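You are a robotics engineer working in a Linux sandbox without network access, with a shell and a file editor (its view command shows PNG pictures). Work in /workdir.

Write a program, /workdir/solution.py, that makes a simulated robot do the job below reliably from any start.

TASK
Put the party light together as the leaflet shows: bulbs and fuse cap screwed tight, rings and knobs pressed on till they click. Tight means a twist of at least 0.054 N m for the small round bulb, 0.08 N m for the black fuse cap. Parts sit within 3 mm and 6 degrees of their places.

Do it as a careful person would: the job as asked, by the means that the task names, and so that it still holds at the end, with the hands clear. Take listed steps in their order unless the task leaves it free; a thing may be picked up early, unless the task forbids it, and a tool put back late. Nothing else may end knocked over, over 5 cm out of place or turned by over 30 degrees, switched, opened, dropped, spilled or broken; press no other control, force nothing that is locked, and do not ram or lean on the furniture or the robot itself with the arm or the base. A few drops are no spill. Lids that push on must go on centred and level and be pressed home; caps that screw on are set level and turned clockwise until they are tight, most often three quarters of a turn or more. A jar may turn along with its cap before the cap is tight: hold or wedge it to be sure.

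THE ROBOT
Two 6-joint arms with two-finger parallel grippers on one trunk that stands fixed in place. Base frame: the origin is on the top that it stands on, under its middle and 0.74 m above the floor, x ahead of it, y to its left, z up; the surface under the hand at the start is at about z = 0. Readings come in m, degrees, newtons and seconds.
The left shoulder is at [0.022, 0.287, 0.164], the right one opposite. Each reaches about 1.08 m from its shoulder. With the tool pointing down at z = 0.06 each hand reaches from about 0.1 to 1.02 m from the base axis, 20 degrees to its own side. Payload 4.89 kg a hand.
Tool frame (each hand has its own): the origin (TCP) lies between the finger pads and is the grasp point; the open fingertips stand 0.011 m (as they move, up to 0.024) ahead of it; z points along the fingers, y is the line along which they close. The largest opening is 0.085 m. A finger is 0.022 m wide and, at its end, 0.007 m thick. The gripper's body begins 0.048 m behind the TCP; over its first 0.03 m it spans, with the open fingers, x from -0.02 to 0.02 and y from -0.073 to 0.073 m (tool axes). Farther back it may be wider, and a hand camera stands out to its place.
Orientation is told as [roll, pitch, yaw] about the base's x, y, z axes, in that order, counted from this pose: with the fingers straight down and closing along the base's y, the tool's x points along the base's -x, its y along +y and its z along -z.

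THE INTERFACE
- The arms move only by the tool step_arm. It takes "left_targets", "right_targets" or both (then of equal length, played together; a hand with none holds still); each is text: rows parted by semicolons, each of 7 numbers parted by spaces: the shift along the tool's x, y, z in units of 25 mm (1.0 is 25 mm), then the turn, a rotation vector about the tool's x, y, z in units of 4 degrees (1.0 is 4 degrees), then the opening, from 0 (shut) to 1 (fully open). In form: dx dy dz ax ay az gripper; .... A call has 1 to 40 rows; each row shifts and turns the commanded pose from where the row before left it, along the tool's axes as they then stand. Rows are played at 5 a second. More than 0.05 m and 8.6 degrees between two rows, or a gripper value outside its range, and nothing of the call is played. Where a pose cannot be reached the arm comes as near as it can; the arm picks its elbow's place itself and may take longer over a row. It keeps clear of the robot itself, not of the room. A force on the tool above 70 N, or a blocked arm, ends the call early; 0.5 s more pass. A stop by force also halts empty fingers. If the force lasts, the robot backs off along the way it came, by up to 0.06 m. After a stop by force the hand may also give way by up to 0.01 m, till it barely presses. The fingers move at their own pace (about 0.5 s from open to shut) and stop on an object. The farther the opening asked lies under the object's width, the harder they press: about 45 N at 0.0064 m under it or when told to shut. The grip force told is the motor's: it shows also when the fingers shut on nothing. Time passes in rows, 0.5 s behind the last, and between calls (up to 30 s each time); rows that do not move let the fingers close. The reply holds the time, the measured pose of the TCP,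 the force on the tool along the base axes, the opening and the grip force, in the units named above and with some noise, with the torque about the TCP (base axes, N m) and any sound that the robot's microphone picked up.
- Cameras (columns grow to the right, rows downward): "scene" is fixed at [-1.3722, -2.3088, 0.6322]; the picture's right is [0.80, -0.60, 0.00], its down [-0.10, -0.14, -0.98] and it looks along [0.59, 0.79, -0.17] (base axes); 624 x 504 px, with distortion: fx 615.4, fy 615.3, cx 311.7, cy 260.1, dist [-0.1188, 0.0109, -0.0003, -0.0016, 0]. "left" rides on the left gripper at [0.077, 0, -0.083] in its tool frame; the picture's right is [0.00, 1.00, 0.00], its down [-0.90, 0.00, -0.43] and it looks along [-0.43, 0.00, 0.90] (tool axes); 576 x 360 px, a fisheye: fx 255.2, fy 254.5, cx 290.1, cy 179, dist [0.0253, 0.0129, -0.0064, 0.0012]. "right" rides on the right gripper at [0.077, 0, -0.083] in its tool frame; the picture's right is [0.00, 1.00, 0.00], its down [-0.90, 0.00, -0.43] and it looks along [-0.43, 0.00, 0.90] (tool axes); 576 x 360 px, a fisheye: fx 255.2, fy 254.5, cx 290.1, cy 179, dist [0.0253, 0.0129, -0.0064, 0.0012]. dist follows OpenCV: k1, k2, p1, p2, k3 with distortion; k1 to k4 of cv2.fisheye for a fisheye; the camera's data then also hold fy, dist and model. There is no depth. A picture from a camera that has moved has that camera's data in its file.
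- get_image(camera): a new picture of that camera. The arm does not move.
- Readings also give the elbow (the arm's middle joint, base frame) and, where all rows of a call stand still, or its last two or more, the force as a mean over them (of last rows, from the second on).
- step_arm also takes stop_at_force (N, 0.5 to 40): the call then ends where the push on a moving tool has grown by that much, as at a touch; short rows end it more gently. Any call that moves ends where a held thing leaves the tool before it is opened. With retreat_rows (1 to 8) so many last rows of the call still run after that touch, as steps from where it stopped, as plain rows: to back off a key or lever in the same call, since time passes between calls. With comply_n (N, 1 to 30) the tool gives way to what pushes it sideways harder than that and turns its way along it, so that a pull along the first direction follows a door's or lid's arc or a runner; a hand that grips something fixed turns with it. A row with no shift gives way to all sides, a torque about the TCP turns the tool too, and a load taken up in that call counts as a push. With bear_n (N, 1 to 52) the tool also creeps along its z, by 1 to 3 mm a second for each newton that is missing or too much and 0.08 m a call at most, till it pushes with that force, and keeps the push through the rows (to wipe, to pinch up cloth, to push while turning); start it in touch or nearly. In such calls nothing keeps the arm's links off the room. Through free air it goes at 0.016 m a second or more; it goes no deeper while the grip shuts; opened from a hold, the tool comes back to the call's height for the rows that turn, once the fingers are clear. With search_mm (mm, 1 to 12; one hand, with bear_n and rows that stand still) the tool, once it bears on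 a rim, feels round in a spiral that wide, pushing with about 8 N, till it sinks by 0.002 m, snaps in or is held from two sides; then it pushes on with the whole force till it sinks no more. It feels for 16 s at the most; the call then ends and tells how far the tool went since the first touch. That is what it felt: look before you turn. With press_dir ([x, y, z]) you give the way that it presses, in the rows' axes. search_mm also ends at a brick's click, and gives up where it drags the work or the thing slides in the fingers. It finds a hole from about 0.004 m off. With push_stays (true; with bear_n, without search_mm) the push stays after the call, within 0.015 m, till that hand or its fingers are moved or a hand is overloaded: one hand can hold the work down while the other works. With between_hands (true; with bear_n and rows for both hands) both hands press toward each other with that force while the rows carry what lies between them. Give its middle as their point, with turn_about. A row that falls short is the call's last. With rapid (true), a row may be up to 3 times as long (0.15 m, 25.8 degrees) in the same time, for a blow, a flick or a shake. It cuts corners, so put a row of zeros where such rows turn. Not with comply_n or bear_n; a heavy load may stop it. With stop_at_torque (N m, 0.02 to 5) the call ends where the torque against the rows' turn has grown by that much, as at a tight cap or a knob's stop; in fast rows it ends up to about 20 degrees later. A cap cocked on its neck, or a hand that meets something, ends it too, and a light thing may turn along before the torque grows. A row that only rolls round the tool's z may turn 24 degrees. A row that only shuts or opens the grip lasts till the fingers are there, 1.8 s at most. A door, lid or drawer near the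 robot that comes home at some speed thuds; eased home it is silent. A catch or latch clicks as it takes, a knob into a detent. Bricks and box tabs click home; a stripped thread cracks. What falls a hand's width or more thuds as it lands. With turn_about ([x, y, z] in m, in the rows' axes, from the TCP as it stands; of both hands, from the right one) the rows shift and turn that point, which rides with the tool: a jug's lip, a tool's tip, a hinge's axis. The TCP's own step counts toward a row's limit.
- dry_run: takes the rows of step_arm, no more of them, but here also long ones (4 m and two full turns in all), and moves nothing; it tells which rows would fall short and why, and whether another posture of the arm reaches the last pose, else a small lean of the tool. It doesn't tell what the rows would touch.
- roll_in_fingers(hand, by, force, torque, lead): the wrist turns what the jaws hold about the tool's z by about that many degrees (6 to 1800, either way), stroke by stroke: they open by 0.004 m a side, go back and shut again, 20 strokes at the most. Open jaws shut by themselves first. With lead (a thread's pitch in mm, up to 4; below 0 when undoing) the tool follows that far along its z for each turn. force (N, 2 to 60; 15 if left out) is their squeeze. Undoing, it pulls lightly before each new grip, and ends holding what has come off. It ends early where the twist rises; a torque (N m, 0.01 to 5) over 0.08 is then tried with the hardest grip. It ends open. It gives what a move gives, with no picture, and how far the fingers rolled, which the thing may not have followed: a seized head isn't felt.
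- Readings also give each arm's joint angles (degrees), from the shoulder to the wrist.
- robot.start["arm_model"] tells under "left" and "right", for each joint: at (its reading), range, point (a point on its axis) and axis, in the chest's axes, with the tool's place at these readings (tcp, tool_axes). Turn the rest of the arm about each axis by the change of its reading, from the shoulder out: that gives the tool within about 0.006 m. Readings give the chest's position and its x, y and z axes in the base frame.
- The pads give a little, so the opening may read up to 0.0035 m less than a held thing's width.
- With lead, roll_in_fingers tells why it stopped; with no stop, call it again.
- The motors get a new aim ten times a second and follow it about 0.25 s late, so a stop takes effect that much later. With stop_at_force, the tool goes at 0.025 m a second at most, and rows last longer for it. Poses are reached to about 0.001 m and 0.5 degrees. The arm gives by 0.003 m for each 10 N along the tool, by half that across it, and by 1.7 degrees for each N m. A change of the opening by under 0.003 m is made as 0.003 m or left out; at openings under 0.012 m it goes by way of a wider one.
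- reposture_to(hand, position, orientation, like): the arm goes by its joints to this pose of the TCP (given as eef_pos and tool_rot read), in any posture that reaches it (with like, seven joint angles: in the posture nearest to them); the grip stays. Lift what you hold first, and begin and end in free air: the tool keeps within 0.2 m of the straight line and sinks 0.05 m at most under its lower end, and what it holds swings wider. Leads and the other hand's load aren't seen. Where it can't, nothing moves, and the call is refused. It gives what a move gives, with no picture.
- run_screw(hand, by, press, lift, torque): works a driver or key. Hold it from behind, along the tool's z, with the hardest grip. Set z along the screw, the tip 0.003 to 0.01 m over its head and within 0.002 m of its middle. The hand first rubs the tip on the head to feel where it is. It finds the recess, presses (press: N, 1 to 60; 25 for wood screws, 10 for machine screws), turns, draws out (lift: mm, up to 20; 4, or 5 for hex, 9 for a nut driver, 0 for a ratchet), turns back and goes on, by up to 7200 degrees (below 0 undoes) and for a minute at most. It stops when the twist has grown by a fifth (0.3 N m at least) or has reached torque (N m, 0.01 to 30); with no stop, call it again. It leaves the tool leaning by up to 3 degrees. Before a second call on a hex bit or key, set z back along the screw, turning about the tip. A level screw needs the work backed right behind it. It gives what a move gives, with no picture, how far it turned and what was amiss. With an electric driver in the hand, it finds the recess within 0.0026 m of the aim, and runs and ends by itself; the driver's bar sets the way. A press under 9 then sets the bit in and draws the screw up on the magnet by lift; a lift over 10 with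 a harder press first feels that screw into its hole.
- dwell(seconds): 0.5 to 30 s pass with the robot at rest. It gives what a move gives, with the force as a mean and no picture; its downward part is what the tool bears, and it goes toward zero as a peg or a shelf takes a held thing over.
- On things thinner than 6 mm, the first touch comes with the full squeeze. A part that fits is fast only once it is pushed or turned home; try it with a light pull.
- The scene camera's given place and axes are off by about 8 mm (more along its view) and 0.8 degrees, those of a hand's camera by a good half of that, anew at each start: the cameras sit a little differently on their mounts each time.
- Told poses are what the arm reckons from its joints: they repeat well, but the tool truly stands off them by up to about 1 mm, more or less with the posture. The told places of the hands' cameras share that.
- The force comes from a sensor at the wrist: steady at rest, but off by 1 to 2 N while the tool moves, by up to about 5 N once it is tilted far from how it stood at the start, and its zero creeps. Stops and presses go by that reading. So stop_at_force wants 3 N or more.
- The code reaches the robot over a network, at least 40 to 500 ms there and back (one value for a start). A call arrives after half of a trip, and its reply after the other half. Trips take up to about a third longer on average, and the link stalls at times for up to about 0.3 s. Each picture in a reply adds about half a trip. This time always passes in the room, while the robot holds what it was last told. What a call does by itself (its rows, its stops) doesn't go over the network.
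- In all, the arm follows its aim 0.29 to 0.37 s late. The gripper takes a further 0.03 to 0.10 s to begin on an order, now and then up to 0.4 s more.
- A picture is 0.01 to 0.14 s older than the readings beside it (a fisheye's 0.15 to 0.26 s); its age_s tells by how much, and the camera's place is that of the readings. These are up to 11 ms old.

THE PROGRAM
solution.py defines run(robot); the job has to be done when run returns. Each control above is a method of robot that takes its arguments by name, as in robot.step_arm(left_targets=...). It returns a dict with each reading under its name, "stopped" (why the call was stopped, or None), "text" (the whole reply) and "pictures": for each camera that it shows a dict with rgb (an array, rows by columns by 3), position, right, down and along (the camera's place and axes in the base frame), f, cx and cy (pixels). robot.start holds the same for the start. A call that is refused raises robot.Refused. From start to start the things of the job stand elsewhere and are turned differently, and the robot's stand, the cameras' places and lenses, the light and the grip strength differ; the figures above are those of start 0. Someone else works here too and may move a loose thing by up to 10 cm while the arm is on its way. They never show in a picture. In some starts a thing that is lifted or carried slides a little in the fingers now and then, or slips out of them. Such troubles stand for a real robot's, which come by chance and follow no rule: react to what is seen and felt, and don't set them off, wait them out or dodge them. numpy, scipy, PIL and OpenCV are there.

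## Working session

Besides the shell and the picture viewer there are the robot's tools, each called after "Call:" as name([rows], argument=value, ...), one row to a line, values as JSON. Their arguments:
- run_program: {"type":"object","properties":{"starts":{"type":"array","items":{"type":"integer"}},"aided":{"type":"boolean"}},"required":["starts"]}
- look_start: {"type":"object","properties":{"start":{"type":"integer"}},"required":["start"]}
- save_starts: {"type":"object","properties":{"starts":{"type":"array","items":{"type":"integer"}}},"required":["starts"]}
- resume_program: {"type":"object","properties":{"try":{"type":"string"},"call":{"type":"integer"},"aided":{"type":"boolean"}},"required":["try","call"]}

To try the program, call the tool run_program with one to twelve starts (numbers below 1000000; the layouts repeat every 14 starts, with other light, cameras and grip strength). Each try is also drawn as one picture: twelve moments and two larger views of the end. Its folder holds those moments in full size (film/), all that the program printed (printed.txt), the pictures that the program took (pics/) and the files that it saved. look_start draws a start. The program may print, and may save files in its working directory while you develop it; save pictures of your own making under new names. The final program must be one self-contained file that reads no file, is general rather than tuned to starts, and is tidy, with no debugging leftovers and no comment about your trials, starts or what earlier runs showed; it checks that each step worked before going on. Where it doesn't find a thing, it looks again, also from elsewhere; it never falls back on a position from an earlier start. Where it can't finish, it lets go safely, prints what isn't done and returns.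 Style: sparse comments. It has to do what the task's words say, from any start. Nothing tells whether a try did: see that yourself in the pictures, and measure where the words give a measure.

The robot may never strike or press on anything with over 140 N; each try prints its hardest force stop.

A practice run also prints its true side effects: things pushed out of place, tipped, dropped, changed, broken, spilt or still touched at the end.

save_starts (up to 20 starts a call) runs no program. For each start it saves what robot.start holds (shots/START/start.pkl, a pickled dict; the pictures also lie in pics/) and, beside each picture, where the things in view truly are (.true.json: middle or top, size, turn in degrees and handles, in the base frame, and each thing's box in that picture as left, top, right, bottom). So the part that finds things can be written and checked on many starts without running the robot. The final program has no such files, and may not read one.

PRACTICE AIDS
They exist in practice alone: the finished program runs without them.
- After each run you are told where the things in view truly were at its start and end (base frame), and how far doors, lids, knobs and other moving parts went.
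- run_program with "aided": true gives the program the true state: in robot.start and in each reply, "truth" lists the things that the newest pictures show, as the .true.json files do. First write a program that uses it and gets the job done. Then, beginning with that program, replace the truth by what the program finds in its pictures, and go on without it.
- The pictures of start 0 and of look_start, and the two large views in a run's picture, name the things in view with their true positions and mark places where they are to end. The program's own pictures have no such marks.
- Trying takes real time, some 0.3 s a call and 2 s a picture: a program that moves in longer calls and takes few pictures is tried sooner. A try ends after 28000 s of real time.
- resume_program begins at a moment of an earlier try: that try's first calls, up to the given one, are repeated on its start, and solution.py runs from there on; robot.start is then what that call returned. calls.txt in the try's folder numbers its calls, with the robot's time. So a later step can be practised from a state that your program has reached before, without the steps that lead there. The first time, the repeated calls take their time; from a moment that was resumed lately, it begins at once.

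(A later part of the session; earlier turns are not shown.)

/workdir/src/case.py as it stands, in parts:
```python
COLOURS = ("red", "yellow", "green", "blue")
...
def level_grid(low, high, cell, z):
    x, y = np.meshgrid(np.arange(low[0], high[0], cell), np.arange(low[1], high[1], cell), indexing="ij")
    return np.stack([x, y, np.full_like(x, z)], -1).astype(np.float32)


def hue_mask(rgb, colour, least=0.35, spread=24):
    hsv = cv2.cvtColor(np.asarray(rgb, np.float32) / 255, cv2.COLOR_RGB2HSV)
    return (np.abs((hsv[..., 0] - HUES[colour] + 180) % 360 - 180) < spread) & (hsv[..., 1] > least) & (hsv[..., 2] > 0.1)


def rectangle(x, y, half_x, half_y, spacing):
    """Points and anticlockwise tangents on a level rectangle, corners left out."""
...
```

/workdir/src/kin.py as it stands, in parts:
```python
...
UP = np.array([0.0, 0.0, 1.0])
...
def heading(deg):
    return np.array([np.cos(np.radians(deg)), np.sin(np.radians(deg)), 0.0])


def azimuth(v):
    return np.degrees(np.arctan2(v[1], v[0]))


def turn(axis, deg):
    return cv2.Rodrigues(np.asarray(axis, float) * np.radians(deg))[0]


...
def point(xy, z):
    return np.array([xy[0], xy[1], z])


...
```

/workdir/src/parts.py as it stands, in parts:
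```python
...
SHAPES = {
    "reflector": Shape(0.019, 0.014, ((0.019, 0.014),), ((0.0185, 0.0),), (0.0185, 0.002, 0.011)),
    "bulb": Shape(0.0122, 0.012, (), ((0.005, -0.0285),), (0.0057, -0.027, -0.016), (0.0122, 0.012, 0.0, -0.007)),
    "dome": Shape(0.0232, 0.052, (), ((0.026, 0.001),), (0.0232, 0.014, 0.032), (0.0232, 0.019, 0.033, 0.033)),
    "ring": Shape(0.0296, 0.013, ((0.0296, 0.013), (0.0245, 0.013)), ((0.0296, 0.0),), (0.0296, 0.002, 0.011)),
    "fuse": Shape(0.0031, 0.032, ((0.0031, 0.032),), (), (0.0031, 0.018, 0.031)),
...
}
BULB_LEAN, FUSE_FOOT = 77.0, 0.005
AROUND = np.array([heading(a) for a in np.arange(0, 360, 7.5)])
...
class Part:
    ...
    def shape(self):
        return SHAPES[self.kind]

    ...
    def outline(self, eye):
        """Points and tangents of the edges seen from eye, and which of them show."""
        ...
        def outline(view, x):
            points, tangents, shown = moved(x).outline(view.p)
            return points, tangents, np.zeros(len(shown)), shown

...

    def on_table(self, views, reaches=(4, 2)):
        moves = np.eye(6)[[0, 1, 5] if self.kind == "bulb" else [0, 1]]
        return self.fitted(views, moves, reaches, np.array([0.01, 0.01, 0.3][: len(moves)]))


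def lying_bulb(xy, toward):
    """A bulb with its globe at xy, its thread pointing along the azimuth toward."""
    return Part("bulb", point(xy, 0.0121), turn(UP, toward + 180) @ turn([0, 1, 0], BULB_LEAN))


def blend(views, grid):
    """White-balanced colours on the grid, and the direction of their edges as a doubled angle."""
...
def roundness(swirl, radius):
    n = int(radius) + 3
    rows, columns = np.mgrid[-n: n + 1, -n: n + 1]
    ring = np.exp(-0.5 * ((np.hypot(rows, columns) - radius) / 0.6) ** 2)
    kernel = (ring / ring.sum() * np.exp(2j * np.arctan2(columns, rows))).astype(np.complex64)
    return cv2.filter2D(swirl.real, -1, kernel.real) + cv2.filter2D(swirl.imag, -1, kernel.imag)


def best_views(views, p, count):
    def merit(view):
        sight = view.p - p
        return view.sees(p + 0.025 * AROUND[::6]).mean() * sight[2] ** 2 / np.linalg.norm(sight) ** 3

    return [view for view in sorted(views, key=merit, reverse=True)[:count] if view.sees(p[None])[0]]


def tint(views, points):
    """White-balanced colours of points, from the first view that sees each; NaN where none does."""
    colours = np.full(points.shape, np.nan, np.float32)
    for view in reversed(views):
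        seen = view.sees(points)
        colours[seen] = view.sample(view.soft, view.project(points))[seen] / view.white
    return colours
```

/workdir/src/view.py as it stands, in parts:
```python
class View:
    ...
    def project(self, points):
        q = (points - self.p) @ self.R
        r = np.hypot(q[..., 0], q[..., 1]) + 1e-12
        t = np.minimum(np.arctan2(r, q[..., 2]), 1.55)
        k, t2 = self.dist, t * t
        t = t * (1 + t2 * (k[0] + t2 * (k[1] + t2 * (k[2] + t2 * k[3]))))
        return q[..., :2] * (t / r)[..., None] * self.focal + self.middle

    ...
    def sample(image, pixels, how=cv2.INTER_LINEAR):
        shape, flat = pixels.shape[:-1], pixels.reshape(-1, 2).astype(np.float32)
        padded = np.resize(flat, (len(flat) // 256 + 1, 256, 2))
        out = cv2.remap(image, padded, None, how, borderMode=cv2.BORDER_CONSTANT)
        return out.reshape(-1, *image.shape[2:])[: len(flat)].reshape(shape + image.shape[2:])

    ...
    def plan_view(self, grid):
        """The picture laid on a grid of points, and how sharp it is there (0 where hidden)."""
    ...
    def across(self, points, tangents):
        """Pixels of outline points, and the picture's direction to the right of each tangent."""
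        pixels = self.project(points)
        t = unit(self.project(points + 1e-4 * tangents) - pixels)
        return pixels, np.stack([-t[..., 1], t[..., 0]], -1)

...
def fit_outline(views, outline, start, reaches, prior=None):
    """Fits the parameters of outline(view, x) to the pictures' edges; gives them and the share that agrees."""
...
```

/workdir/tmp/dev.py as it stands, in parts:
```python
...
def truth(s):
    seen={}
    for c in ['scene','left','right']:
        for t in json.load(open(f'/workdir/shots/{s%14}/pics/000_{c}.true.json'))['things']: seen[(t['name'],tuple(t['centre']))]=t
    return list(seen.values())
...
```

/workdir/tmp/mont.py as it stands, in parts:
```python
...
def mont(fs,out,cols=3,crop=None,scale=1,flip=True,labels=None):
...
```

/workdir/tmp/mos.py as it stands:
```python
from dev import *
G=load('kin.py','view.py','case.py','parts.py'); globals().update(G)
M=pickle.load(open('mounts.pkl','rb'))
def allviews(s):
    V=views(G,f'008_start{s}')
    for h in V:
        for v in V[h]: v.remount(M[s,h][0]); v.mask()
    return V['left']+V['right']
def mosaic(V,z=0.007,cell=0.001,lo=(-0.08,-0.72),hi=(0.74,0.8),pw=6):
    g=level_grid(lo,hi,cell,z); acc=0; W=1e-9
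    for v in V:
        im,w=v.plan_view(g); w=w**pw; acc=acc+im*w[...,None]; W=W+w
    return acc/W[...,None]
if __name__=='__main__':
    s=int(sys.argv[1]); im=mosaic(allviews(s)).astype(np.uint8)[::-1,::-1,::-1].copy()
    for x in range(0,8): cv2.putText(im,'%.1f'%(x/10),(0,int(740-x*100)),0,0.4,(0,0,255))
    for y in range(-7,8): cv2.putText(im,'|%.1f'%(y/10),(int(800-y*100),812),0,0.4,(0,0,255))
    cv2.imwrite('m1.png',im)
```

View /workdir/tmp/m1.png

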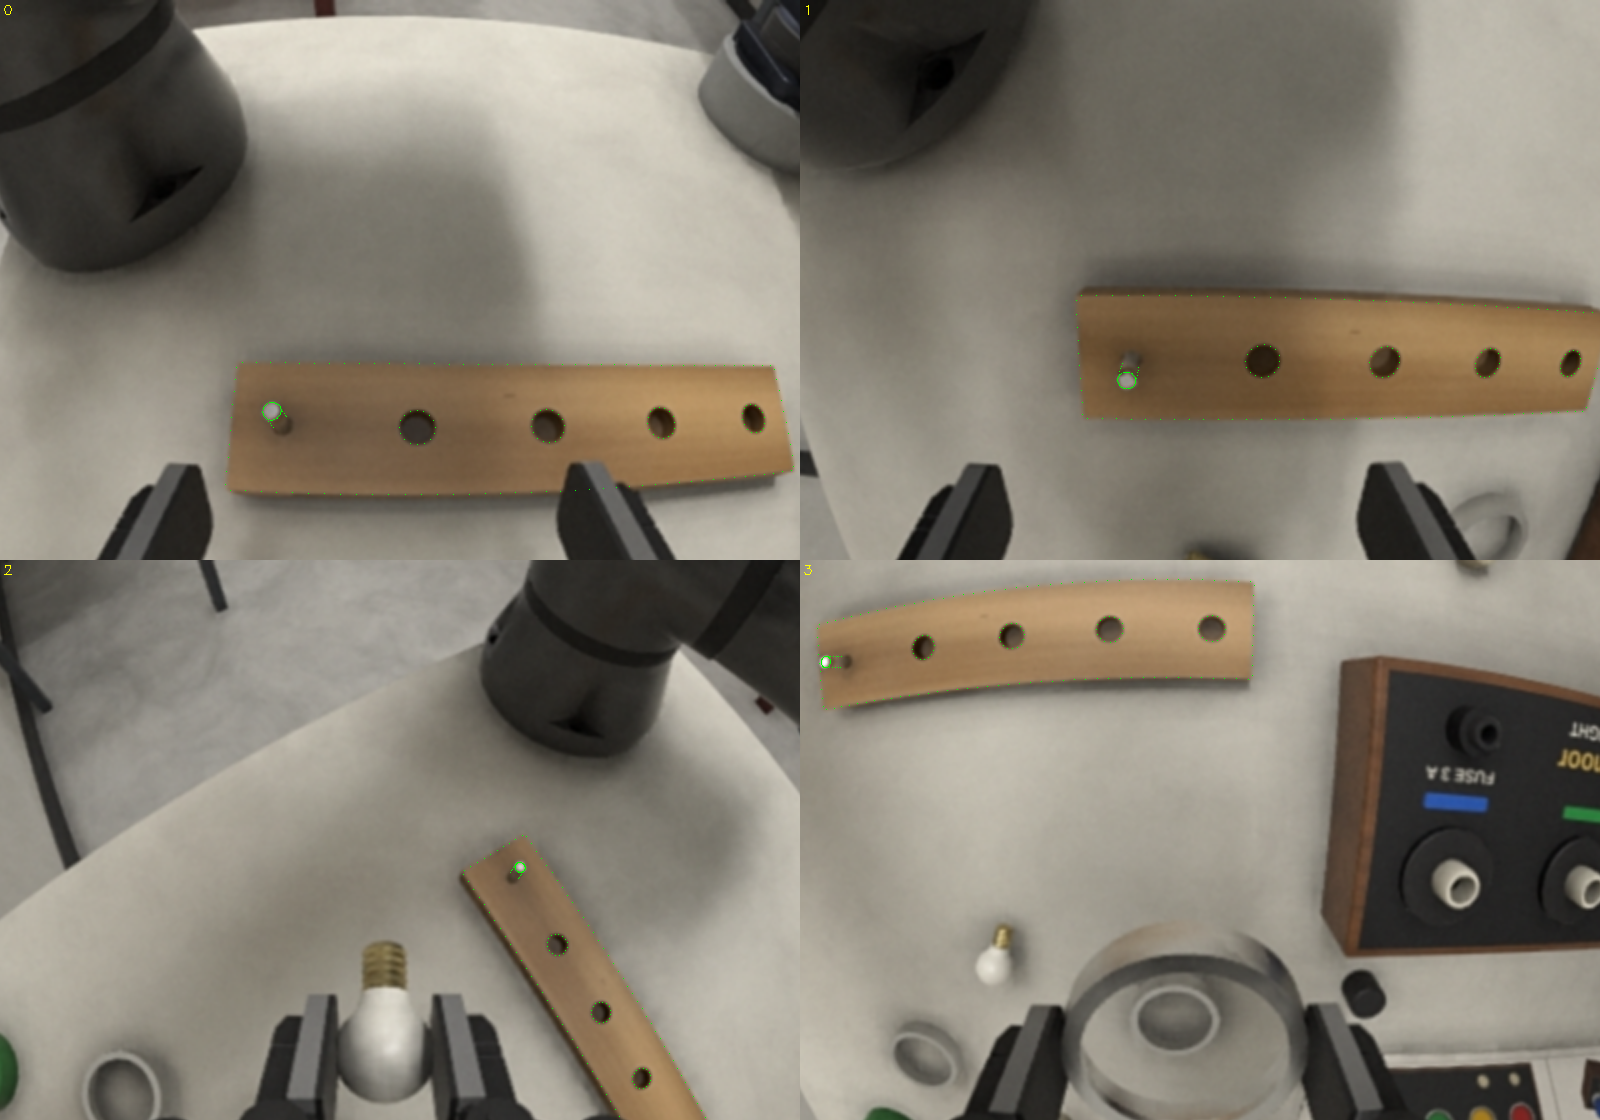

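```bash
cd /workdir && cat > src/find.py <<'EOF'


def warmth(colours):
    return 1 - colours[..., 2] / (colours[..., 0] + 1e-6)


def identify(views, xy):
    """The part that lies at about xy on the table, or None."""
    p = point(xy, 0.0)
    views = best_views(views, p + 0.013 * UP, 2)
    around = tint(views, p + 0.042 * AROUND).mean(1)
    inside = tint(views, p + 0.013 * UP + 0.005 * AROUND[::4])
    if np.isnan(around).mean() > 0.6 or np.isnan(inside).mean() > 0.5:
        return None
    table, inside = np.nanmedian(around), np.nanmedian(inside, 0)
    if np.nanmedian(np.abs(around - np.roll(around, 2))) > 0.06 * table:
        return None
    for colour in COLOURS:
        if hue_mask(200 * inside[None, None], colour)[0, 0]:
            dome = Part("dome", p, np.eye(3), colour).on_table(views, (9, 4, 2))
            skin = tint(views, dome.p + np.vstack([r * AROUND[::4] + 0.03 * UP for r in (0.004, 0.017)]))
            beside = tint(views[:1], dome.p + 0.03 * UP + 0.042 * AROUND)
            shares = [hue_mask(200 * np.nan_to_num(c[None]), colour).mean() for c in (skin, beside)]
            return replace(dome, score=dome.score * np.clip(shares[0] - shares[1], 0, 1))
    if inside.mean() < 0.45 * table:
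        return Part("cap", p, np.eye(3)).on_table(views, (6, 3, 2))
    brass = np.clip(np.nan_to_num(warmth(tint(views, p + 0.008 * UP + 0.021 * AROUND))) - warmth(inside) - 0.12, 0, None)
    if warmth(inside) < 0.05 and inside.mean() > 0.85 * table and np.linalg.norm(brass @ AROUND) > 0.15:
        return lying_bulb(xy, azimuth(brass @ AROUND)).on_table(views)
    floor = np.nanmedian(warmth(tint(views, p + 0.042 * AROUND)))
    if 0.045 < warmth(inside) - floor < 0.25 and inside.mean() > 0.85 * table:
        return Part("knob", p, np.eye(3)).on_table(views)
    if abs(warmth(inside) - floor) < 0.08:
        ring, reflector = (Part(kind, p, np.eye(3)).on_table(views[:1]) for kind in ("ring", "reflector"))
        return max(ring, reflector, key=lambda part: part.score * part.contrast(views[0]))
    return None


def find_parts(views, low, high, cell=0.0015):
    grid = level_grid(low, high, cell, 0.013)
    swirl = blend(views, grid)[1]
    round_ = cv2.GaussianBlur(np.max([roundness(swirl, r / cell) for r in (0.0123, 0.019, 0.027)], 0), (0, 0), 0.7)
    peaks = (round_ == cv2.dilate(round_, np.ones((15, 15)))) & (round_ > 0.2)
    found = [identify(views, xy) for xy in grid[peaks][:, :2]]
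    parts = []
    for part in sorted(filter(None, found), key=lambda part: -part.score):
        if part.score > 0.3 and all(np.linalg.norm((part.p - other.p)[:2]) > 0.8 * (part.shape.radius + other.shape.radius) for other in parts):
            parts.append(part)
    return parts


def block_outline(view, block):
    points, tangents = rectangle(0, 0, 0.12, 0.025, 0.006)
    points = np.vstack([points] + [0.0065 * AROUND[::3] + [x, 0, 0] for x in (-0.1, -0.05, 0.0, 0.05)])
    tangents = np.vstack([tangents] + [np.cross(UP, AROUND[::3])] * 4)
    R = turn(UP, np.degrees(block[2]))
    return point(block, BLOCK_TOP) + points @ R.T, tangents @ R.T, np.ones(len(points)), np.ones(len(points), bool)


def find_block(views, low, high, cell=0.002):
    """(x, y, yaw) of the wooden block, with its fuse end ahead; None if it isn't seen."""
    grid = level_grid(low, high, cell, BLOCK_TOP)
    hsv = cv2.cvtColor(blend(views, grid)[0], cv2.COLOR_RGB2HSV)
    wood = (np.abs(hsv[..., 0] - 32) < 12) & (hsv[..., 1] > 0.22) & (hsv[..., 2] > 0.45)
    best = None, 0.35
    for contour in cv2.findContours(wood.astype(np.uint8), cv2.RETR_EXTERNAL, cv2.CHAIN_APPROX_SIMPLE)[0]:
        (column, row), sides, angle = cv2.minAreaRect(contour)
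        if 0.21 < cell * max(sides) < 0.28 and 0.04 < cell * min(sides) < 0.08:
            middle = grid[0, 0, :2] + cell * np.array([row, column])
            for flip in (0, 180):
                yaw = np.radians(flip - angle + (90 if sides[0] > sides[1] else 0))
                near = best_views(views, point(middle, BLOCK_TOP), 3)
                block, score = fit_outline(near, block_outline, [*middle, yaw], (6, 3, 2))
                ahead = heading(np.degrees(block[2]))
                holes = [np.nanmean(tint(near, point(block, BLOCK_TOP) + x * ahead + 0.0045 * AROUND)) for x in (-0.1, 0.1)]
                if score > best[1] and holes[0] < holes[1]:
                    best = block, score
    return best[0]
EOF
python3 - <<'EOF'
s=open('/workdir/src/parts.py').read()
s=s.replace("BULB_LEAN, FUSE_FOOT = 77.0, 0.005","BULB_LEAN, FUSE_FOOT, BLOCK_TOP = 77.0, 0.005, 0.0165")
s=s.replace('''    def on_table(''','''    def contrast(self, view):
        points, tangents, shown = self.outline(view.p)
        pixels, normals = view.across(points[shown], tangents[shown])
        return np.abs(view.sample(view.soft, pixels + normals) - view.sample(view.soft, pixels - normals)).mean()

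    def on_table(''')
open('/workdir/src/parts.py','w').write(s)
EOF
cd tmp; sed -i "s/'parts.py')/'parts.py','find.py')/" mos.py
cat > det.py <<'EOF'
from mos import *
import time,warnings
warnings.simplefilter('ignore')
for s in map(int,sys.argv[1:]):
    V=allviews(s); t0=time.time()
    P=find_parts(V,(-0.08,-0.72),(0.74,0.8)); B=find_block(V,(-0.08,-0.72),(0.74,0.8))
    T=truth(s); print('==',s,'block',B if B is None else np.round(B,3),'%.1fs'%(time.time()-t0))
    for k in SHAPES:
        out=[]
        for p in P:
            if p.kind!=k: continue
            c=p.p-0.0083*p.R[:,2]*(k=='bulb')
            d=[np.linalg.norm(np.array(t['centre'][:2])-c[:2]) for t in T if k in t['name'].split()[-1] and (not p.colour or p.colour in t['name'])]
            out.append('%s(%.2f,%.2f)%.2f%s'%(p.colour[0] if p.colour else '',p.p[0],p.p[1],p.score,'[%.0f]'%(min(d)*1000) if d and min(d)<0.02 else ''))
        if out: print('  ',k,' '.join(out))
EOF
(python3 det.py 0 1 2 3 4 5 > a.txt & python3 det.py 6 7 8 9 10 11 > b.txt; wait); cat a.txt b.txt
```

```text
== 0 block [ 0.228 -0.336 -1.567] 7.6s
   reflector (0.22,0.22)0.95[1] (0.15,0.11)0.89[1] (0.60,-0.54)0.78 (0.35,0.36)0.64[2] (0.30,0.43)0.60[2] (0.67,0.02)0.54 (-0.05,0.04)0.53 (0.54,-0.24)0.48 (0.70,-0.03)0.48 (0.60,0.14)0.45 (0.50,0.14)0.44 (0.15,-0.53)0.38 (0.71,-0.13)0.37 (0.17,0.63)0.33 (0.74,-0.62)0.31 (-0.05,0.08)0.31 (0.67,0.12)0.30
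   bulb (0.34,-0.24)0.74[0] (0.21,-0.04)0.73[1] (0.16,-0.32)0.54 (0.54,0.13)0.42 (0.64,-0.06)0.40 (0.30,-0.13)0.37
   dome y(0.40,0.28)0.98[1] b(0.31,0.27)0.96[1] r(0.01,0.20)0.83[1] g(0.19,0.35)0.76[0]
   ring (0.16,0.04)0.81[0] (0.36,-0.50)0.73[0] (0.12,-0.08)0.67 (-0.04,-0.41)0.31
   cap (0.29,-0.26)0.87 (0.71,-0.09)0.36 (-0.09,0.31)0.36 (0.31,0.18)0.35 (0.29,-0.17)0.31
   knob (0.39,-0.34)0.94 (0.40,-0.26)0.90 (0.37,-0.03)0.64 (0.37,-0.14)0.57 (0.37,0.12)0.40
== 1 block [ 0.17  -0.16   4.652] 7.8s
   reflector (0.27,0.50)0.72[2] (0.40,0.59)0.66[1] (0.12,0.31)0.64[2] (0.60,-0.39)0.55 (0.19,0.39)0.53[0] (0.30,-0.07)0.52 (0.63,0.11)0.40 (-0.05,0.07)0.40 (-0.08,0.39)0.37 (0.48,0.30)0.37 (-0.08,0.74)0.36 (0.56,0.10)0.34 (0.64,0.07)0.34 (0.64,0.03)0.33 (-0.01,0.40)0.32 (-0.08,0.70)0.32 (-0.05,0.75)0.31 (0.51,0.64)0.30
   bulb (0.41,-0.00)0.73[2] (0.41,-0.13)0.65[1] (0.25,-0.15)0.64[0] (0.60,-0.16)0.44[2]
   dome y(0.31,0.65)0.99[1] b(0.40,0.35)0.91[0] g(0.21,0.56)0.87[0] r(0.32,0.35)0.77[1]
   ring (0.34,-0.18)0.61 (0.30,-0.33)0.49[5] (0.57,-0.23)0.44[5] (-0.04,-0.48)0.42 (0.71,0.75)0.34
   cap (0.54,-0.15)0.72 (0.50,0.16)0.47 (0.49,0.07)0.35
   knob (0.36,-0.26)0.80 (0.08,-0.22)0.75 (0.18,0.16)0.60 (0.27,0.17)0.50 (0.35,0.17)0.49
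== 2 block [ 0.209 -0.378 -1.514] 8.2s
   reflector (0.23,0.24)0.92[1] (0.11,0.07)0.84[2] (0.42,0.40)0.77[1] (0.42,-0.01)0.73[0] (0.60,-0.59)0.63 (0.54,0.13)0.55 (-0.05,0.04)0.54 (0.73,0.49)0.52 (0.58,-0.03)0.51 (0.65,-0.02)0.42 (0.74,-0.54)0.40 (0.06,0.47)0.39 (0.74,-0.67)0.38 (0.72,0.15)0.36 (0.13,0.64)0.34 (0.50,-0.72)0.34 (0.52,0.25)0.34 (-0.05,0.08)0.32 (0.65,0.55)0.32 (-0.05,-0.67)0.32 (0.26,-0.19)0.32 (0.53,0.55)0.32 (0.45,-0.71)0.31
   bulb (0.36,-0.28)0.83[0] (0.43,-0.32)0.78[1] (0.40,-0.55)0.76 (0.55,-0.32)0.71[0] (0.32,0.06)0.48 (0.72,-0.09)0.46 (0.64,0.10)0.36 (0.32,-0.09)0.31
   dome y(0.42,0.27)1.00[0] b(0.26,0.38)0.92[1] r(0.12,0.23)0.85[1] g(0.13,-0.01)0.75[1]
   ring (0.47,-0.56)0.74[1] (0.34,-0.38)0.70[1] (0.13,-0.57)0.66[0] (0.46,-0.09)0.46
   cap (0.33,-0.54)0.75 (0.72,-0.13)0.42 (0.68,0.07)0.34
   knob (0.44,-0.23)0.83 (0.02,-0.17)0.82
== 3 block [ 0.216 -0.302 -1.551] 7.1s
   reflector (0.60,-0.49)0.81 (0.14,0.14)0.79[0] (0.23,0.46)0.74[2] (0.29,0.34)0.61[1] (0.16,0.53)0.57[0] (0.66,-0.05)0.46 (0.23,0.16)0.40 (0.69,0.26)0.39 (-0.08,0.36)0.39 (-0.05,-0.58)0.38 (-0.02,-0.42)0.38 (-0.05,-0.43)0.34 (0.66,0.69)0.34 (-0.01,0.41)0.34 (0.55,-0.13)0.33 (0.69,0.35)0.31
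   bulb (0.01,-0.21)0.86 (0.13,-0.07)0.76[1] (0.20,0.04)0.66[1] (-0.00,-0.23)0.40
   dome y(0.35,0.45)0.97[0] b(0.42,0.31)0.91[1] r(0.18,0.34)0.81[1] g(0.06,0.12)0.78[1]
   ring (0.08,-0.18)0.91 (0.39,-0.20)0.81[1] (0.27,-0.50)0.80[0] (0.45,-0.30)0.69[1] (0.16,-0.63)0.32
   cap (-0.09,0.32)0.46 (0.12,-0.37)0.44 (0.53,0.02)0.41 (0.54,-0.09)0.34 (0.59,0.19)0.34
   knob (0.13,-0.28)0.90 (0.48,-0.41)0.89 (0.35,-0.06)0.53 (0.35,0.19)0.49
== 4 block [ 0.243 -0.192 -1.459] 5.4s
   reflector (0.16,0.25)0.74[1] (0.60,-0.39)0.67 (0.26,0.40)0.59[4] (0.44,0.32)0.54[1] (0.19,0.66)0.45[7] (-0.04,-0.49)0.38 (0.05,-0.20)0.36 (0.53,0.32)0.36 (-0.08,0.32)0.35 (-0.08,0.70)0.34 (0.57,0.51)0.34 (-0.08,0.74)0.34 (0.71,0.16)0.33 (-0.05,0.75)0.32 (-0.05,0.07)0.32 (0.64,0.15)0.31 (-0.08,0.46)0.30
   bulb (0.23,-0.36)0.75[2] (0.44,-0.06)0.74[1] (0.43,0.15)0.73[0]
   dome b(0.33,0.49)0.99[0] g(0.23,0.51)0.94[1] y(0.31,0.68)0.94[1] r(0.42,0.57)0.92[1]
   ring (0.36,-0.18)0.87[1] (0.12,-0.01)0.70[1] (0.48,-0.25)0.67[1] (0.44,0.06)0.62
   cap (0.53,0.18)0.46 (0.54,0.09)0.39 (-0.07,0.36)0.33 (0.63,0.12)0.30
   knob (0.36,-0.32)0.85 (0.47,-0.17)0.80 (0.34,0.28)0.59 (0.64,-0.26)0.37
== 5 block [ 0.235 -0.23   4.636] 5.1s
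   reflector (0.30,0.56)0.83[1] (0.25,0.66)0.77[2] (0.44,0.26)0.64[1] (0.60,-0.39)0.63 (0.15,0.32)0.62[1] (0.59,0.23)0.47 (0.50,-0.06)0.47 (0.67,0.25)0.43 (0.67,0.18)0.43 (-0.08,0.40)0.39 (0.68,0.52)0.38 (0.68,0.14)0.38 (-0.07,0.31)0.36 (0.12,0.38)0.34 (-0.08,0.70)0.34 (-0.04,0.75)0.33 (-0.05,0.07)0.33 (0.51,0.64)0.33 (0.51,0.15)0.33 (0.50,0.34)0.32 (0.69,-0.03)0.32 (-0.01,-0.41)0.31 (0.58,0.13)0.31 (-0.04,0.41)0.30
   bulb (0.56,-0.23)0.87 (0.42,-0.31)0.78[1] (0.35,-0.34)0.62[1] (0.09,-0.00)0.57[1]
   dome b(0.43,0.44)0.93[0] y(0.34,0.42)0.92[0] g(0.42,0.67)0.92[0] r(0.20,0.54)0.88[0]
   ring (0.47,-0.15)0.85 (0.09,0.08)0.77[0] (0.35,-0.13)0.77[2] (0.12,-0.10)0.64[1] (-0.04,-0.48)0.34 (0.67,-0.51)0.31
   cap (0.31,-0.24)0.86 (0.13,-0.38)0.49 (0.22,-0.04)0.40 (0.50,0.10)0.35
   knob (0.44,-0.02)0.94 (0.14,-0.31)0.93 (0.31,0.18)0.50 (0.31,0.27)0.50 (0.31,0.07)0.37
== 6 block [ 0.269 -0.182  4.461] 7.4s
   reflector (0.18,0.19)0.89[2] (0.18,0.11)0.81[1] (0.07,0.30)0.79[1] (0.60,-0.39)0.66 (-0.05,0.07)0.41 (0.53,-0.06)0.38 (-0.08,0.39)0.37 (0.19,0.04)0.36 (0.51,0.64)0.32 (-0.05,-0.48)0.30
   bulb (0.37,-0.15)0.78[0] (0.48,-0.20)0.72[1] (0.15,-0.32)0.66 (0.53,0.33)0.33 (0.68,0.02)0.32
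   dome r(0.36,0.41)1.00[1] b(0.33,0.58)0.94[1] y(0.43,0.52)0.34[14]
   ring (0.38,-0.23)0.78[0] (0.45,0.08)0.77[2] (0.33,-0.38)0.74 (0.44,-0.12)0.66[1] (0.51,0.69)0.48
   cap (0.53,0.19)0.49 (0.37,-0.03)0.49 (0.17,0.42)0.47 (0.53,0.10)0.43 (0.53,-0.01)0.42
   knob (0.57,-0.27)0.89 (0.08,-0.12)0.87 (0.64,-0.26)0.34
== 7 block [ 0.223 -0.241 -1.576] 7.6s
   reflector (0.22,0.17)0.81[1] (0.60,-0.49)0.77 (0.44,0.37)0.69[1] (0.68,0.53)0.45 (0.52,-0.10)0.43 (-0.08,0.36)0.39 (0.62,0.15)0.38 (0.52,0.28)0.38 (0.69,0.21)0.37 (-0.05,-0.58)0.34 (-0.01,0.39)0.32 (-0.05,0.05)0.32 (-0.05,0.66)0.32 (0.74,-0.11)0.32 (-0.01,-0.41)0.30
   bulb (0.30,-0.18)0.80[1] (0.39,-0.39)0.71[1] (0.34,-0.50)0.66[1] (0.68,0.25)0.44 (0.23,0.04)0.36
   dome y(0.37,0.22)0.99[0] r(0.36,0.33)0.94[1] g(0.43,0.44)0.90[1] b(0.29,0.23)0.89[1]
   ring (0.51,-0.26)0.72[1] (0.25,-0.44)0.70[1] (0.03,-0.09)0.65[1] (0.54,-0.38)0.46 (0.42,0.02)0.33 (0.72,-0.03)0.32
   cap (0.41,-0.18)1.00 (0.63,0.34)0.48 (0.19,0.39)0.47 (0.15,0.12)0.35 (0.61,0.22)0.34 (0.52,-0.08)0.32 (-0.08,0.70)0.30
   knob (0.34,-0.37)0.92 (0.35,-0.26)0.91 (0.40,-0.01)0.59
== 8 block [ 0.169 -0.347 -1.42 ] 7.3s
   reflector (0.31,0.22)0.92[2] (0.60,-0.54)0.75 (0.15,0.09)0.65[1] (0.27,0.30)0.61[3] (0.40,0.30)0.60[2] (0.50,-0.28)0.58 (-0.05,0.04)0.50 (0.54,0.18)0.48 (0.55,-0.20)0.48 (0.69,-0.03)0.43 (-0.08,0.35)0.41 (0.74,-0.62)0.39 (0.70,0.19)0.33 (-0.05,0.07)0.32 (-0.05,-0.63)0.31
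   bulb (0.38,-0.42)0.92[1] (0.34,-0.36)0.74 (0.28,-0.44)0.70[1] (0.14,-0.04)0.69[2] (0.68,0.21)0.44 (0.60,-0.20)0.38 (0.61,0.04)0.34
   dome b(0.43,0.01)0.93[1] r(0.40,0.47)0.81[2] g(0.22,0.41)0.79[3] y(0.03,0.15)0.45[12]
   ring (0.31,-0.27)0.81[1] (0.43,-0.52)0.79 (0.41,-0.26)0.65[1] (0.05,0.02)0.41 (-0.05,-0.41)0.33 (0.17,0.64)0.31 (-0.04,0.60)0.31
   cap (0.44,-0.16)0.95 (0.66,0.14)0.36
   knob (0.46,-0.38)0.92 (0.07,-0.09)0.88 (0.32,-0.14)0.60 (0.32,-0.04)0.51 (0.33,0.11)0.49 (0.32,0.01)0.41
== 9 block [ 0.217 -0.208  4.698] 7.6s
   reflector (0.43,0.46)0.92[1] (0.60,-0.39)0.69 (0.11,0.23)0.63[0] (0.29,0.52)0.58[2] (0.17,0.38)0.51[1] (-0.08,0.39)0.43 (0.74,-0.47)0.39 (0.53,0.17)0.39 (-0.08,0.32)0.36 (-0.08,0.74)0.35 (0.27,0.28)0.34 (-0.05,-0.48)0.34 (-0.08,0.70)0.33 (0.34,0.08)0.32 (0.67,-0.03)0.32
   bulb (0.34,-0.26)0.83[1] (0.41,-0.24)0.72 (0.09,0.16)0.51[3] (0.70,0.19)0.46 (0.06,0.09)0.42[2]
   dome b(0.44,0.28)0.95[1] y(0.33,0.41)0.88[1] r(0.42,0.60)0.85[1]
   ring (0.58,-0.13)0.87[1] (0.45,-0.13)0.83[1] (0.50,-0.32)0.78 (0.33,-0.12)0.77[0] (0.51,0.69)0.46
   cap (0.43,-0.00)0.87 (0.24,-0.03)0.41 (0.51,0.01)0.32
   knob (0.56,-0.23)0.89 (0.15,0.04)0.83 (0.23,-0.27)0.32
== 10 block [ 0.225 -0.24  -1.569] 5.6s
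   reflector (0.60,-0.44)0.80 (0.22,0.36)0.80[1] (0.07,0.21)0.77[1] (0.34,0.37)0.71[3] (0.24,0.54)0.51[8] (0.68,0.23)0.42 (-0.08,0.38)0.36 (0.72,0.09)0.35 (0.67,0.04)0.34 (0.71,0.71)0.32 (0.62,0.19)0.32 (0.70,0.20)0.31 (-0.08,0.69)0.31 (0.73,-0.51)0.31 (0.27,-0.24)0.30
   bulb (0.07,-0.27)0.79 (0.30,-0.27)0.72[1] (0.12,-0.04)0.66[1] (0.32,-0.37)0.56[1] (0.64,0.29)0.34
   dome b(0.46,0.12)0.93[1] y(0.04,0.29)0.77 g(0.41,0.50)0.70[1]
   ring (0.15,0.12)0.77[1] (0.31,-0.15)0.71[1] (0.43,-0.14)0.63[1] (0.52,-0.18)0.62[1]
   cap (0.31,-0.42)0.88 (0.54,0.19)0.43 (-0.09,0.72)0.31 (0.54,0.10)0.30
   knob (0.38,-0.37)0.91 (0.17,-0.44)0.88 (0.34,0.15)0.31
== 11 block [ 0.215 -0.281 -1.534] 4.7s
   reflector (0.03,0.28)0.96[2] (0.60,-0.49)0.79 (0.46,0.06)0.74[2] (0.21,0.48)0.74[3] (0.45,0.26)0.68[1] (0.73,-0.22)0.56 (0.73,0.17)0.53 (-0.05,0.04)0.51 (0.64,-0.08)0.48 (0.55,0.25)0.44 (0.54,-0.13)0.41 (-0.05,-0.58)0.41 (-0.05,0.66)0.40 (-0.08,0.36)0.38 (-0.02,-0.45)0.37 (0.69,0.08)0.35 (0.06,0.36)0.35 (-0.04,-0.43)0.35 (-0.08,0.69)0.34 (0.74,-0.17)0.32 (0.16,-0.61)0.31 (0.61,0.68)0.30 (0.33,-0.08)0.30
   bulb (0.49,-0.40)0.91[1] (0.41,-0.51)0.69 (0.40,-0.34)0.67[1] (0.50,-0.34)0.60[1]
   dome r(0.32,0.49)1.00[1] y(0.41,0.34)0.94[2] b(0.14,0.27)0.86[2] g(0.46,0.15)0.76[1]
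   ring (0.50,-0.23)0.78 (0.15,0.01)0.77[1] (0.41,-0.23)0.76[0] (0.31,-0.23)0.70[0]
   cap (0.31,-0.44)0.83 (0.12,-0.38)0.42 (0.05,0.02)0.36 (0.54,0.11)0.35
   knob (0.00,-0.21)0.89 (0.34,-0.33)0.88
```

```bash
cd /workdir && cat > src/space.py <<'EOF'


ROOM_LOW, ROOM_HIGH, VOXEL = np.array([-0.1, -0.76, 0.004]), np.array([0.74, 0.8, 0.31]), 0.008
VOXELS = np.stack(np.meshgrid(*map(np.arange, ROOM_LOW, ROOM_HIGH, [VOXEL] * 3), indexing="ij"), -1).astype(np.float32)


def disc(radius):
    return cv2.getStructuringElement(cv2.MORPH_ELLIPSE, (2 * radius + 1,) * 2)


def bare_pixels(view):
    """Wide, even, grey areas of a picture: nothing stands between them and the camera."""
    rgb = cv2.GaussianBlur(view.soft / view.white, (0, 0), 0.8).astype(np.float32)
    shade = np.log(rgb.mean(-1) + 0.05)
    slope = np.hypot(cv2.Sobel(shade, -1, 0, 1), cv2.Sobel(shade, -1, 1, 0)) / 8
    even = (slope < 0.018) & (np.ptp(rgb, axis=-1) < 0.12 * rgb.max(-1)) & (rgb.max(-1) > 0.4) & (view.open > 0)
    areas = ndimage.label(cv2.morphologyEx(even.astype(np.uint8), cv2.MORPH_OPEN, disc(4)))[0]
    wide = np.bincount(areas.ravel()) > 2500
    wide[0] = False
    return cv2.dilate(wide[areas].astype(np.uint8), disc(1))


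def standing(filled):
    """Keeps the voxels that the table carries, directly or by way of others."""
    filled = filled.copy()
    for k in range(1, filled.shape[2]):
        below = filled[:, :, k - 1]
        filled[:, :, k] &= ndimage.binary_dilation(below, np.ones((3, 3)) if k % 2 else None)
    return filled


def carve(views):
    """The voxels that may hold something: all but those that the pictures look through."""
    seen, through = np.zeros((2, *VOXELS.shape[:3]), np.uint8)
    for view in views:
        marks = view.sample(view.open + bare_pixels(view), view.project(VOXELS), cv2.INTER_NEAREST)
        seen += marks > 0
        through += marks > 1
    return standing((through < 2) & (3 * through < seen))
EOF
cd tmp; sed -i "s/'find.py')/'find.py','space.py')/" mos.py
cat > t.py <<'EOF'
from mos import *
import time
out=[]
for s in map(int,sys.argv[1:]):
    V=allviews(s); t=time.time(); F=carve(V); print(time.time()-t)
    H=(F*VOXELS[...,2]).max(-1)
    h=cv2.applyColorMap((H/0.31*255).astype(np.uint8),cv2.COLORMAP_TURBO); h=cv2.resize(h,None,fx=4,fy=4,interpolation=0)
    m=mosaic(V,cell=0.002,lo=ROOM_LOW-0.004,hi=ROOM_HIGH).astype(np.uint8)[:h.shape[0],:h.shape[1],::-1]
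    out.append(np.hstack([m[::-1,::-1],h[::-1,::-1]]))
cv2.imwrite('m1.png',np.vstack(out))
ims=[]
for v in [V[i] for i in (0,1,2,3,4,6,11,13,17)]:
    im=v.soft[...,::-1].astype(np.uint8).copy(); im[bare_pixels(v)>0,1]=255; ims.append(im)
mont(ims,'m2.png',cols=3,flip=False,scale=0.8)
EOF
python3 t.py 3 6 9
```

```text
1.5454182624816895
1.5238585472106934
1.5393562316894531
```

View /workdir/tmp/m1.png

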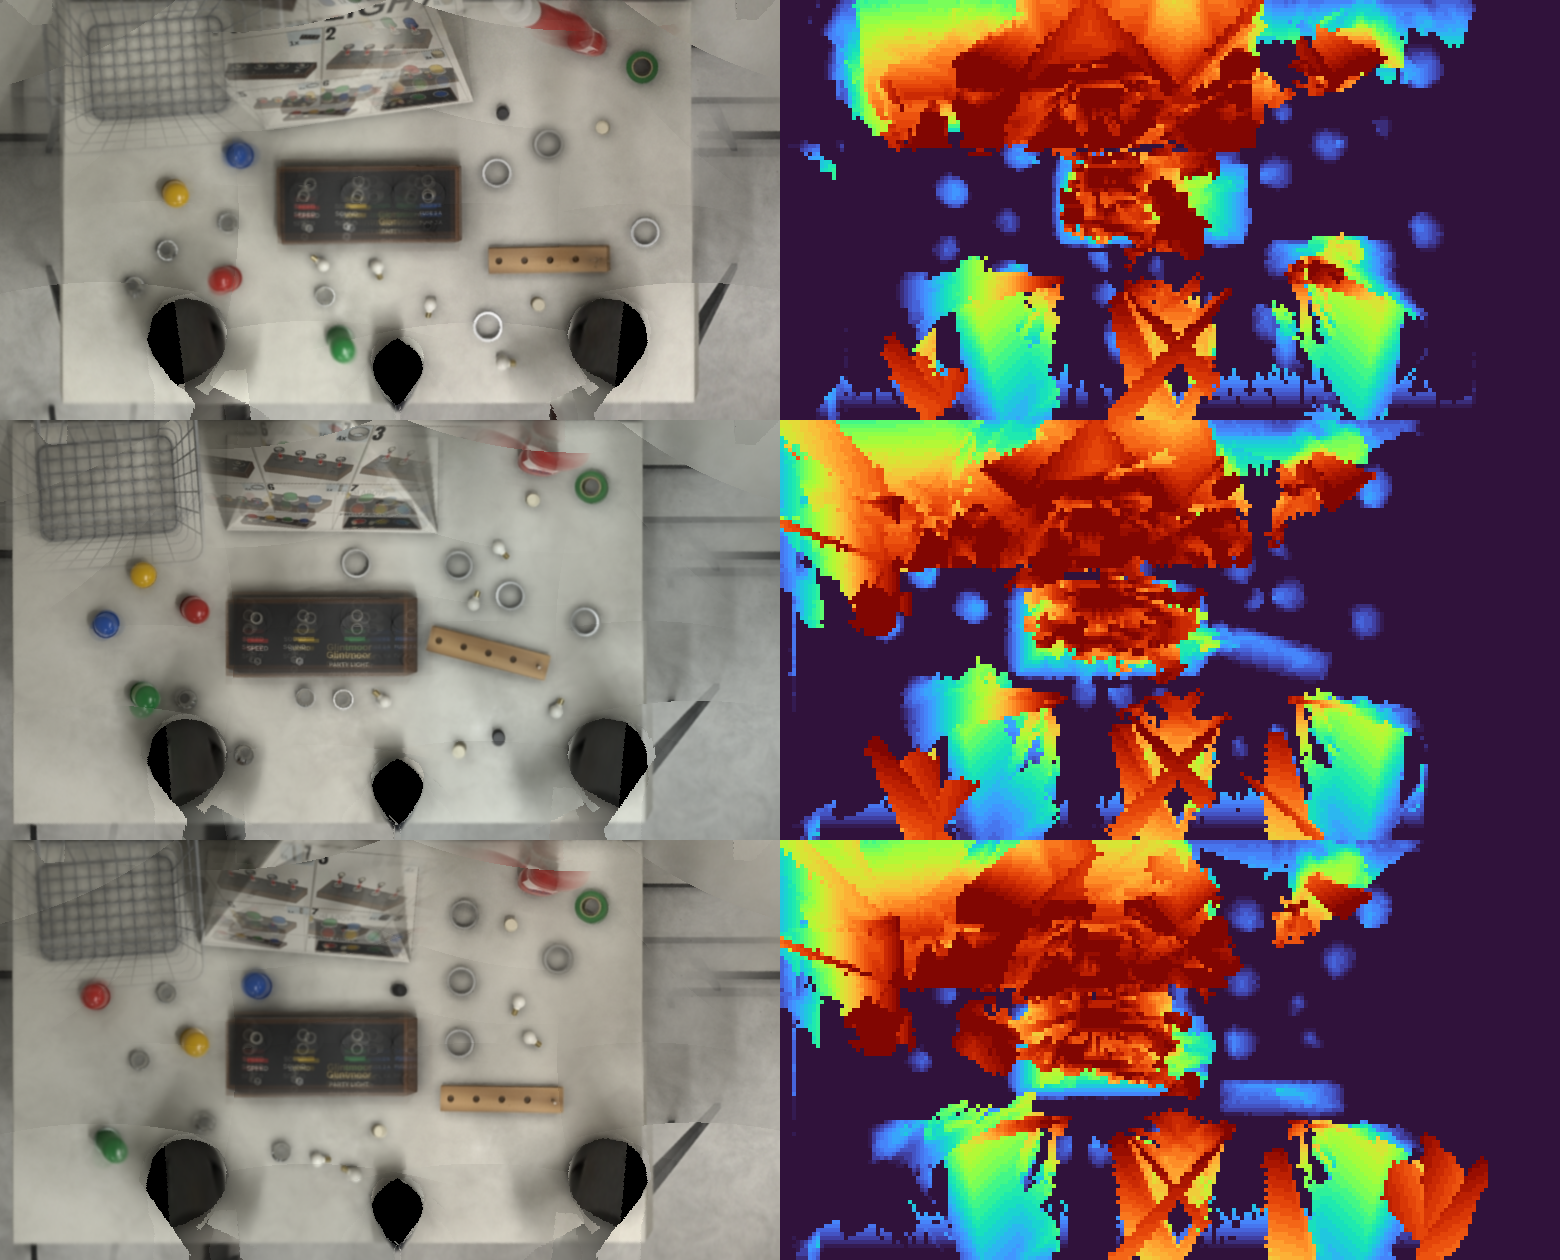

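View /workdir/tmp/m2.png

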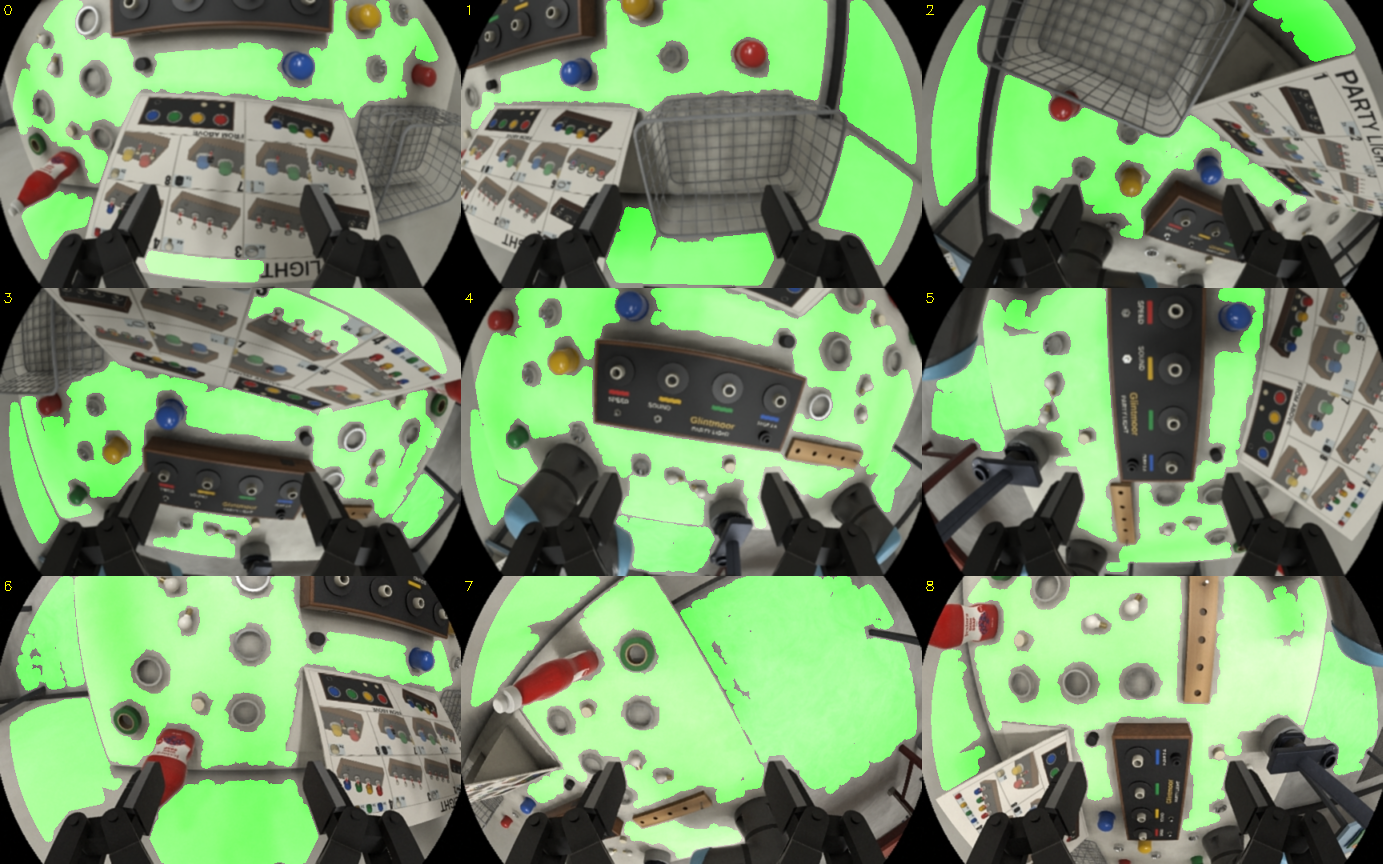

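```bash
cd /workdir/tmp; cat > t.py <<'EOF'
from mos import *
import time
out=[]
for s in map(int,sys.argv[1:]):
    V=allviews(s)
    g=level_grid(ROOM_LOW,ROOM_HIGH,0.002,0.002); b=0;n=1e-9
    for v in V:
        w=v.plan_view(g)[1]**2
        b=b+w*v.sample(bare_pixels(v),v.project(g),cv2.INTER_NEAREST); n=n+w
    m=mosaic(V,cell=0.002,lo=ROOM_LOW,hi=ROOM_HIGH).astype(np.uint8)[...,::-1]
    h=cv2.applyColorMap((b/n*255).astype(np.uint8),cv2.COLORMAP_BONE)
    out.append(np.hstack([m[::-1,::-1],h[::-1,::-1]]))
cv2.imwrite('m1.png',np.vstack(out))
EOF
python3 t.py 4 6 10
```

```text
(no output)
```

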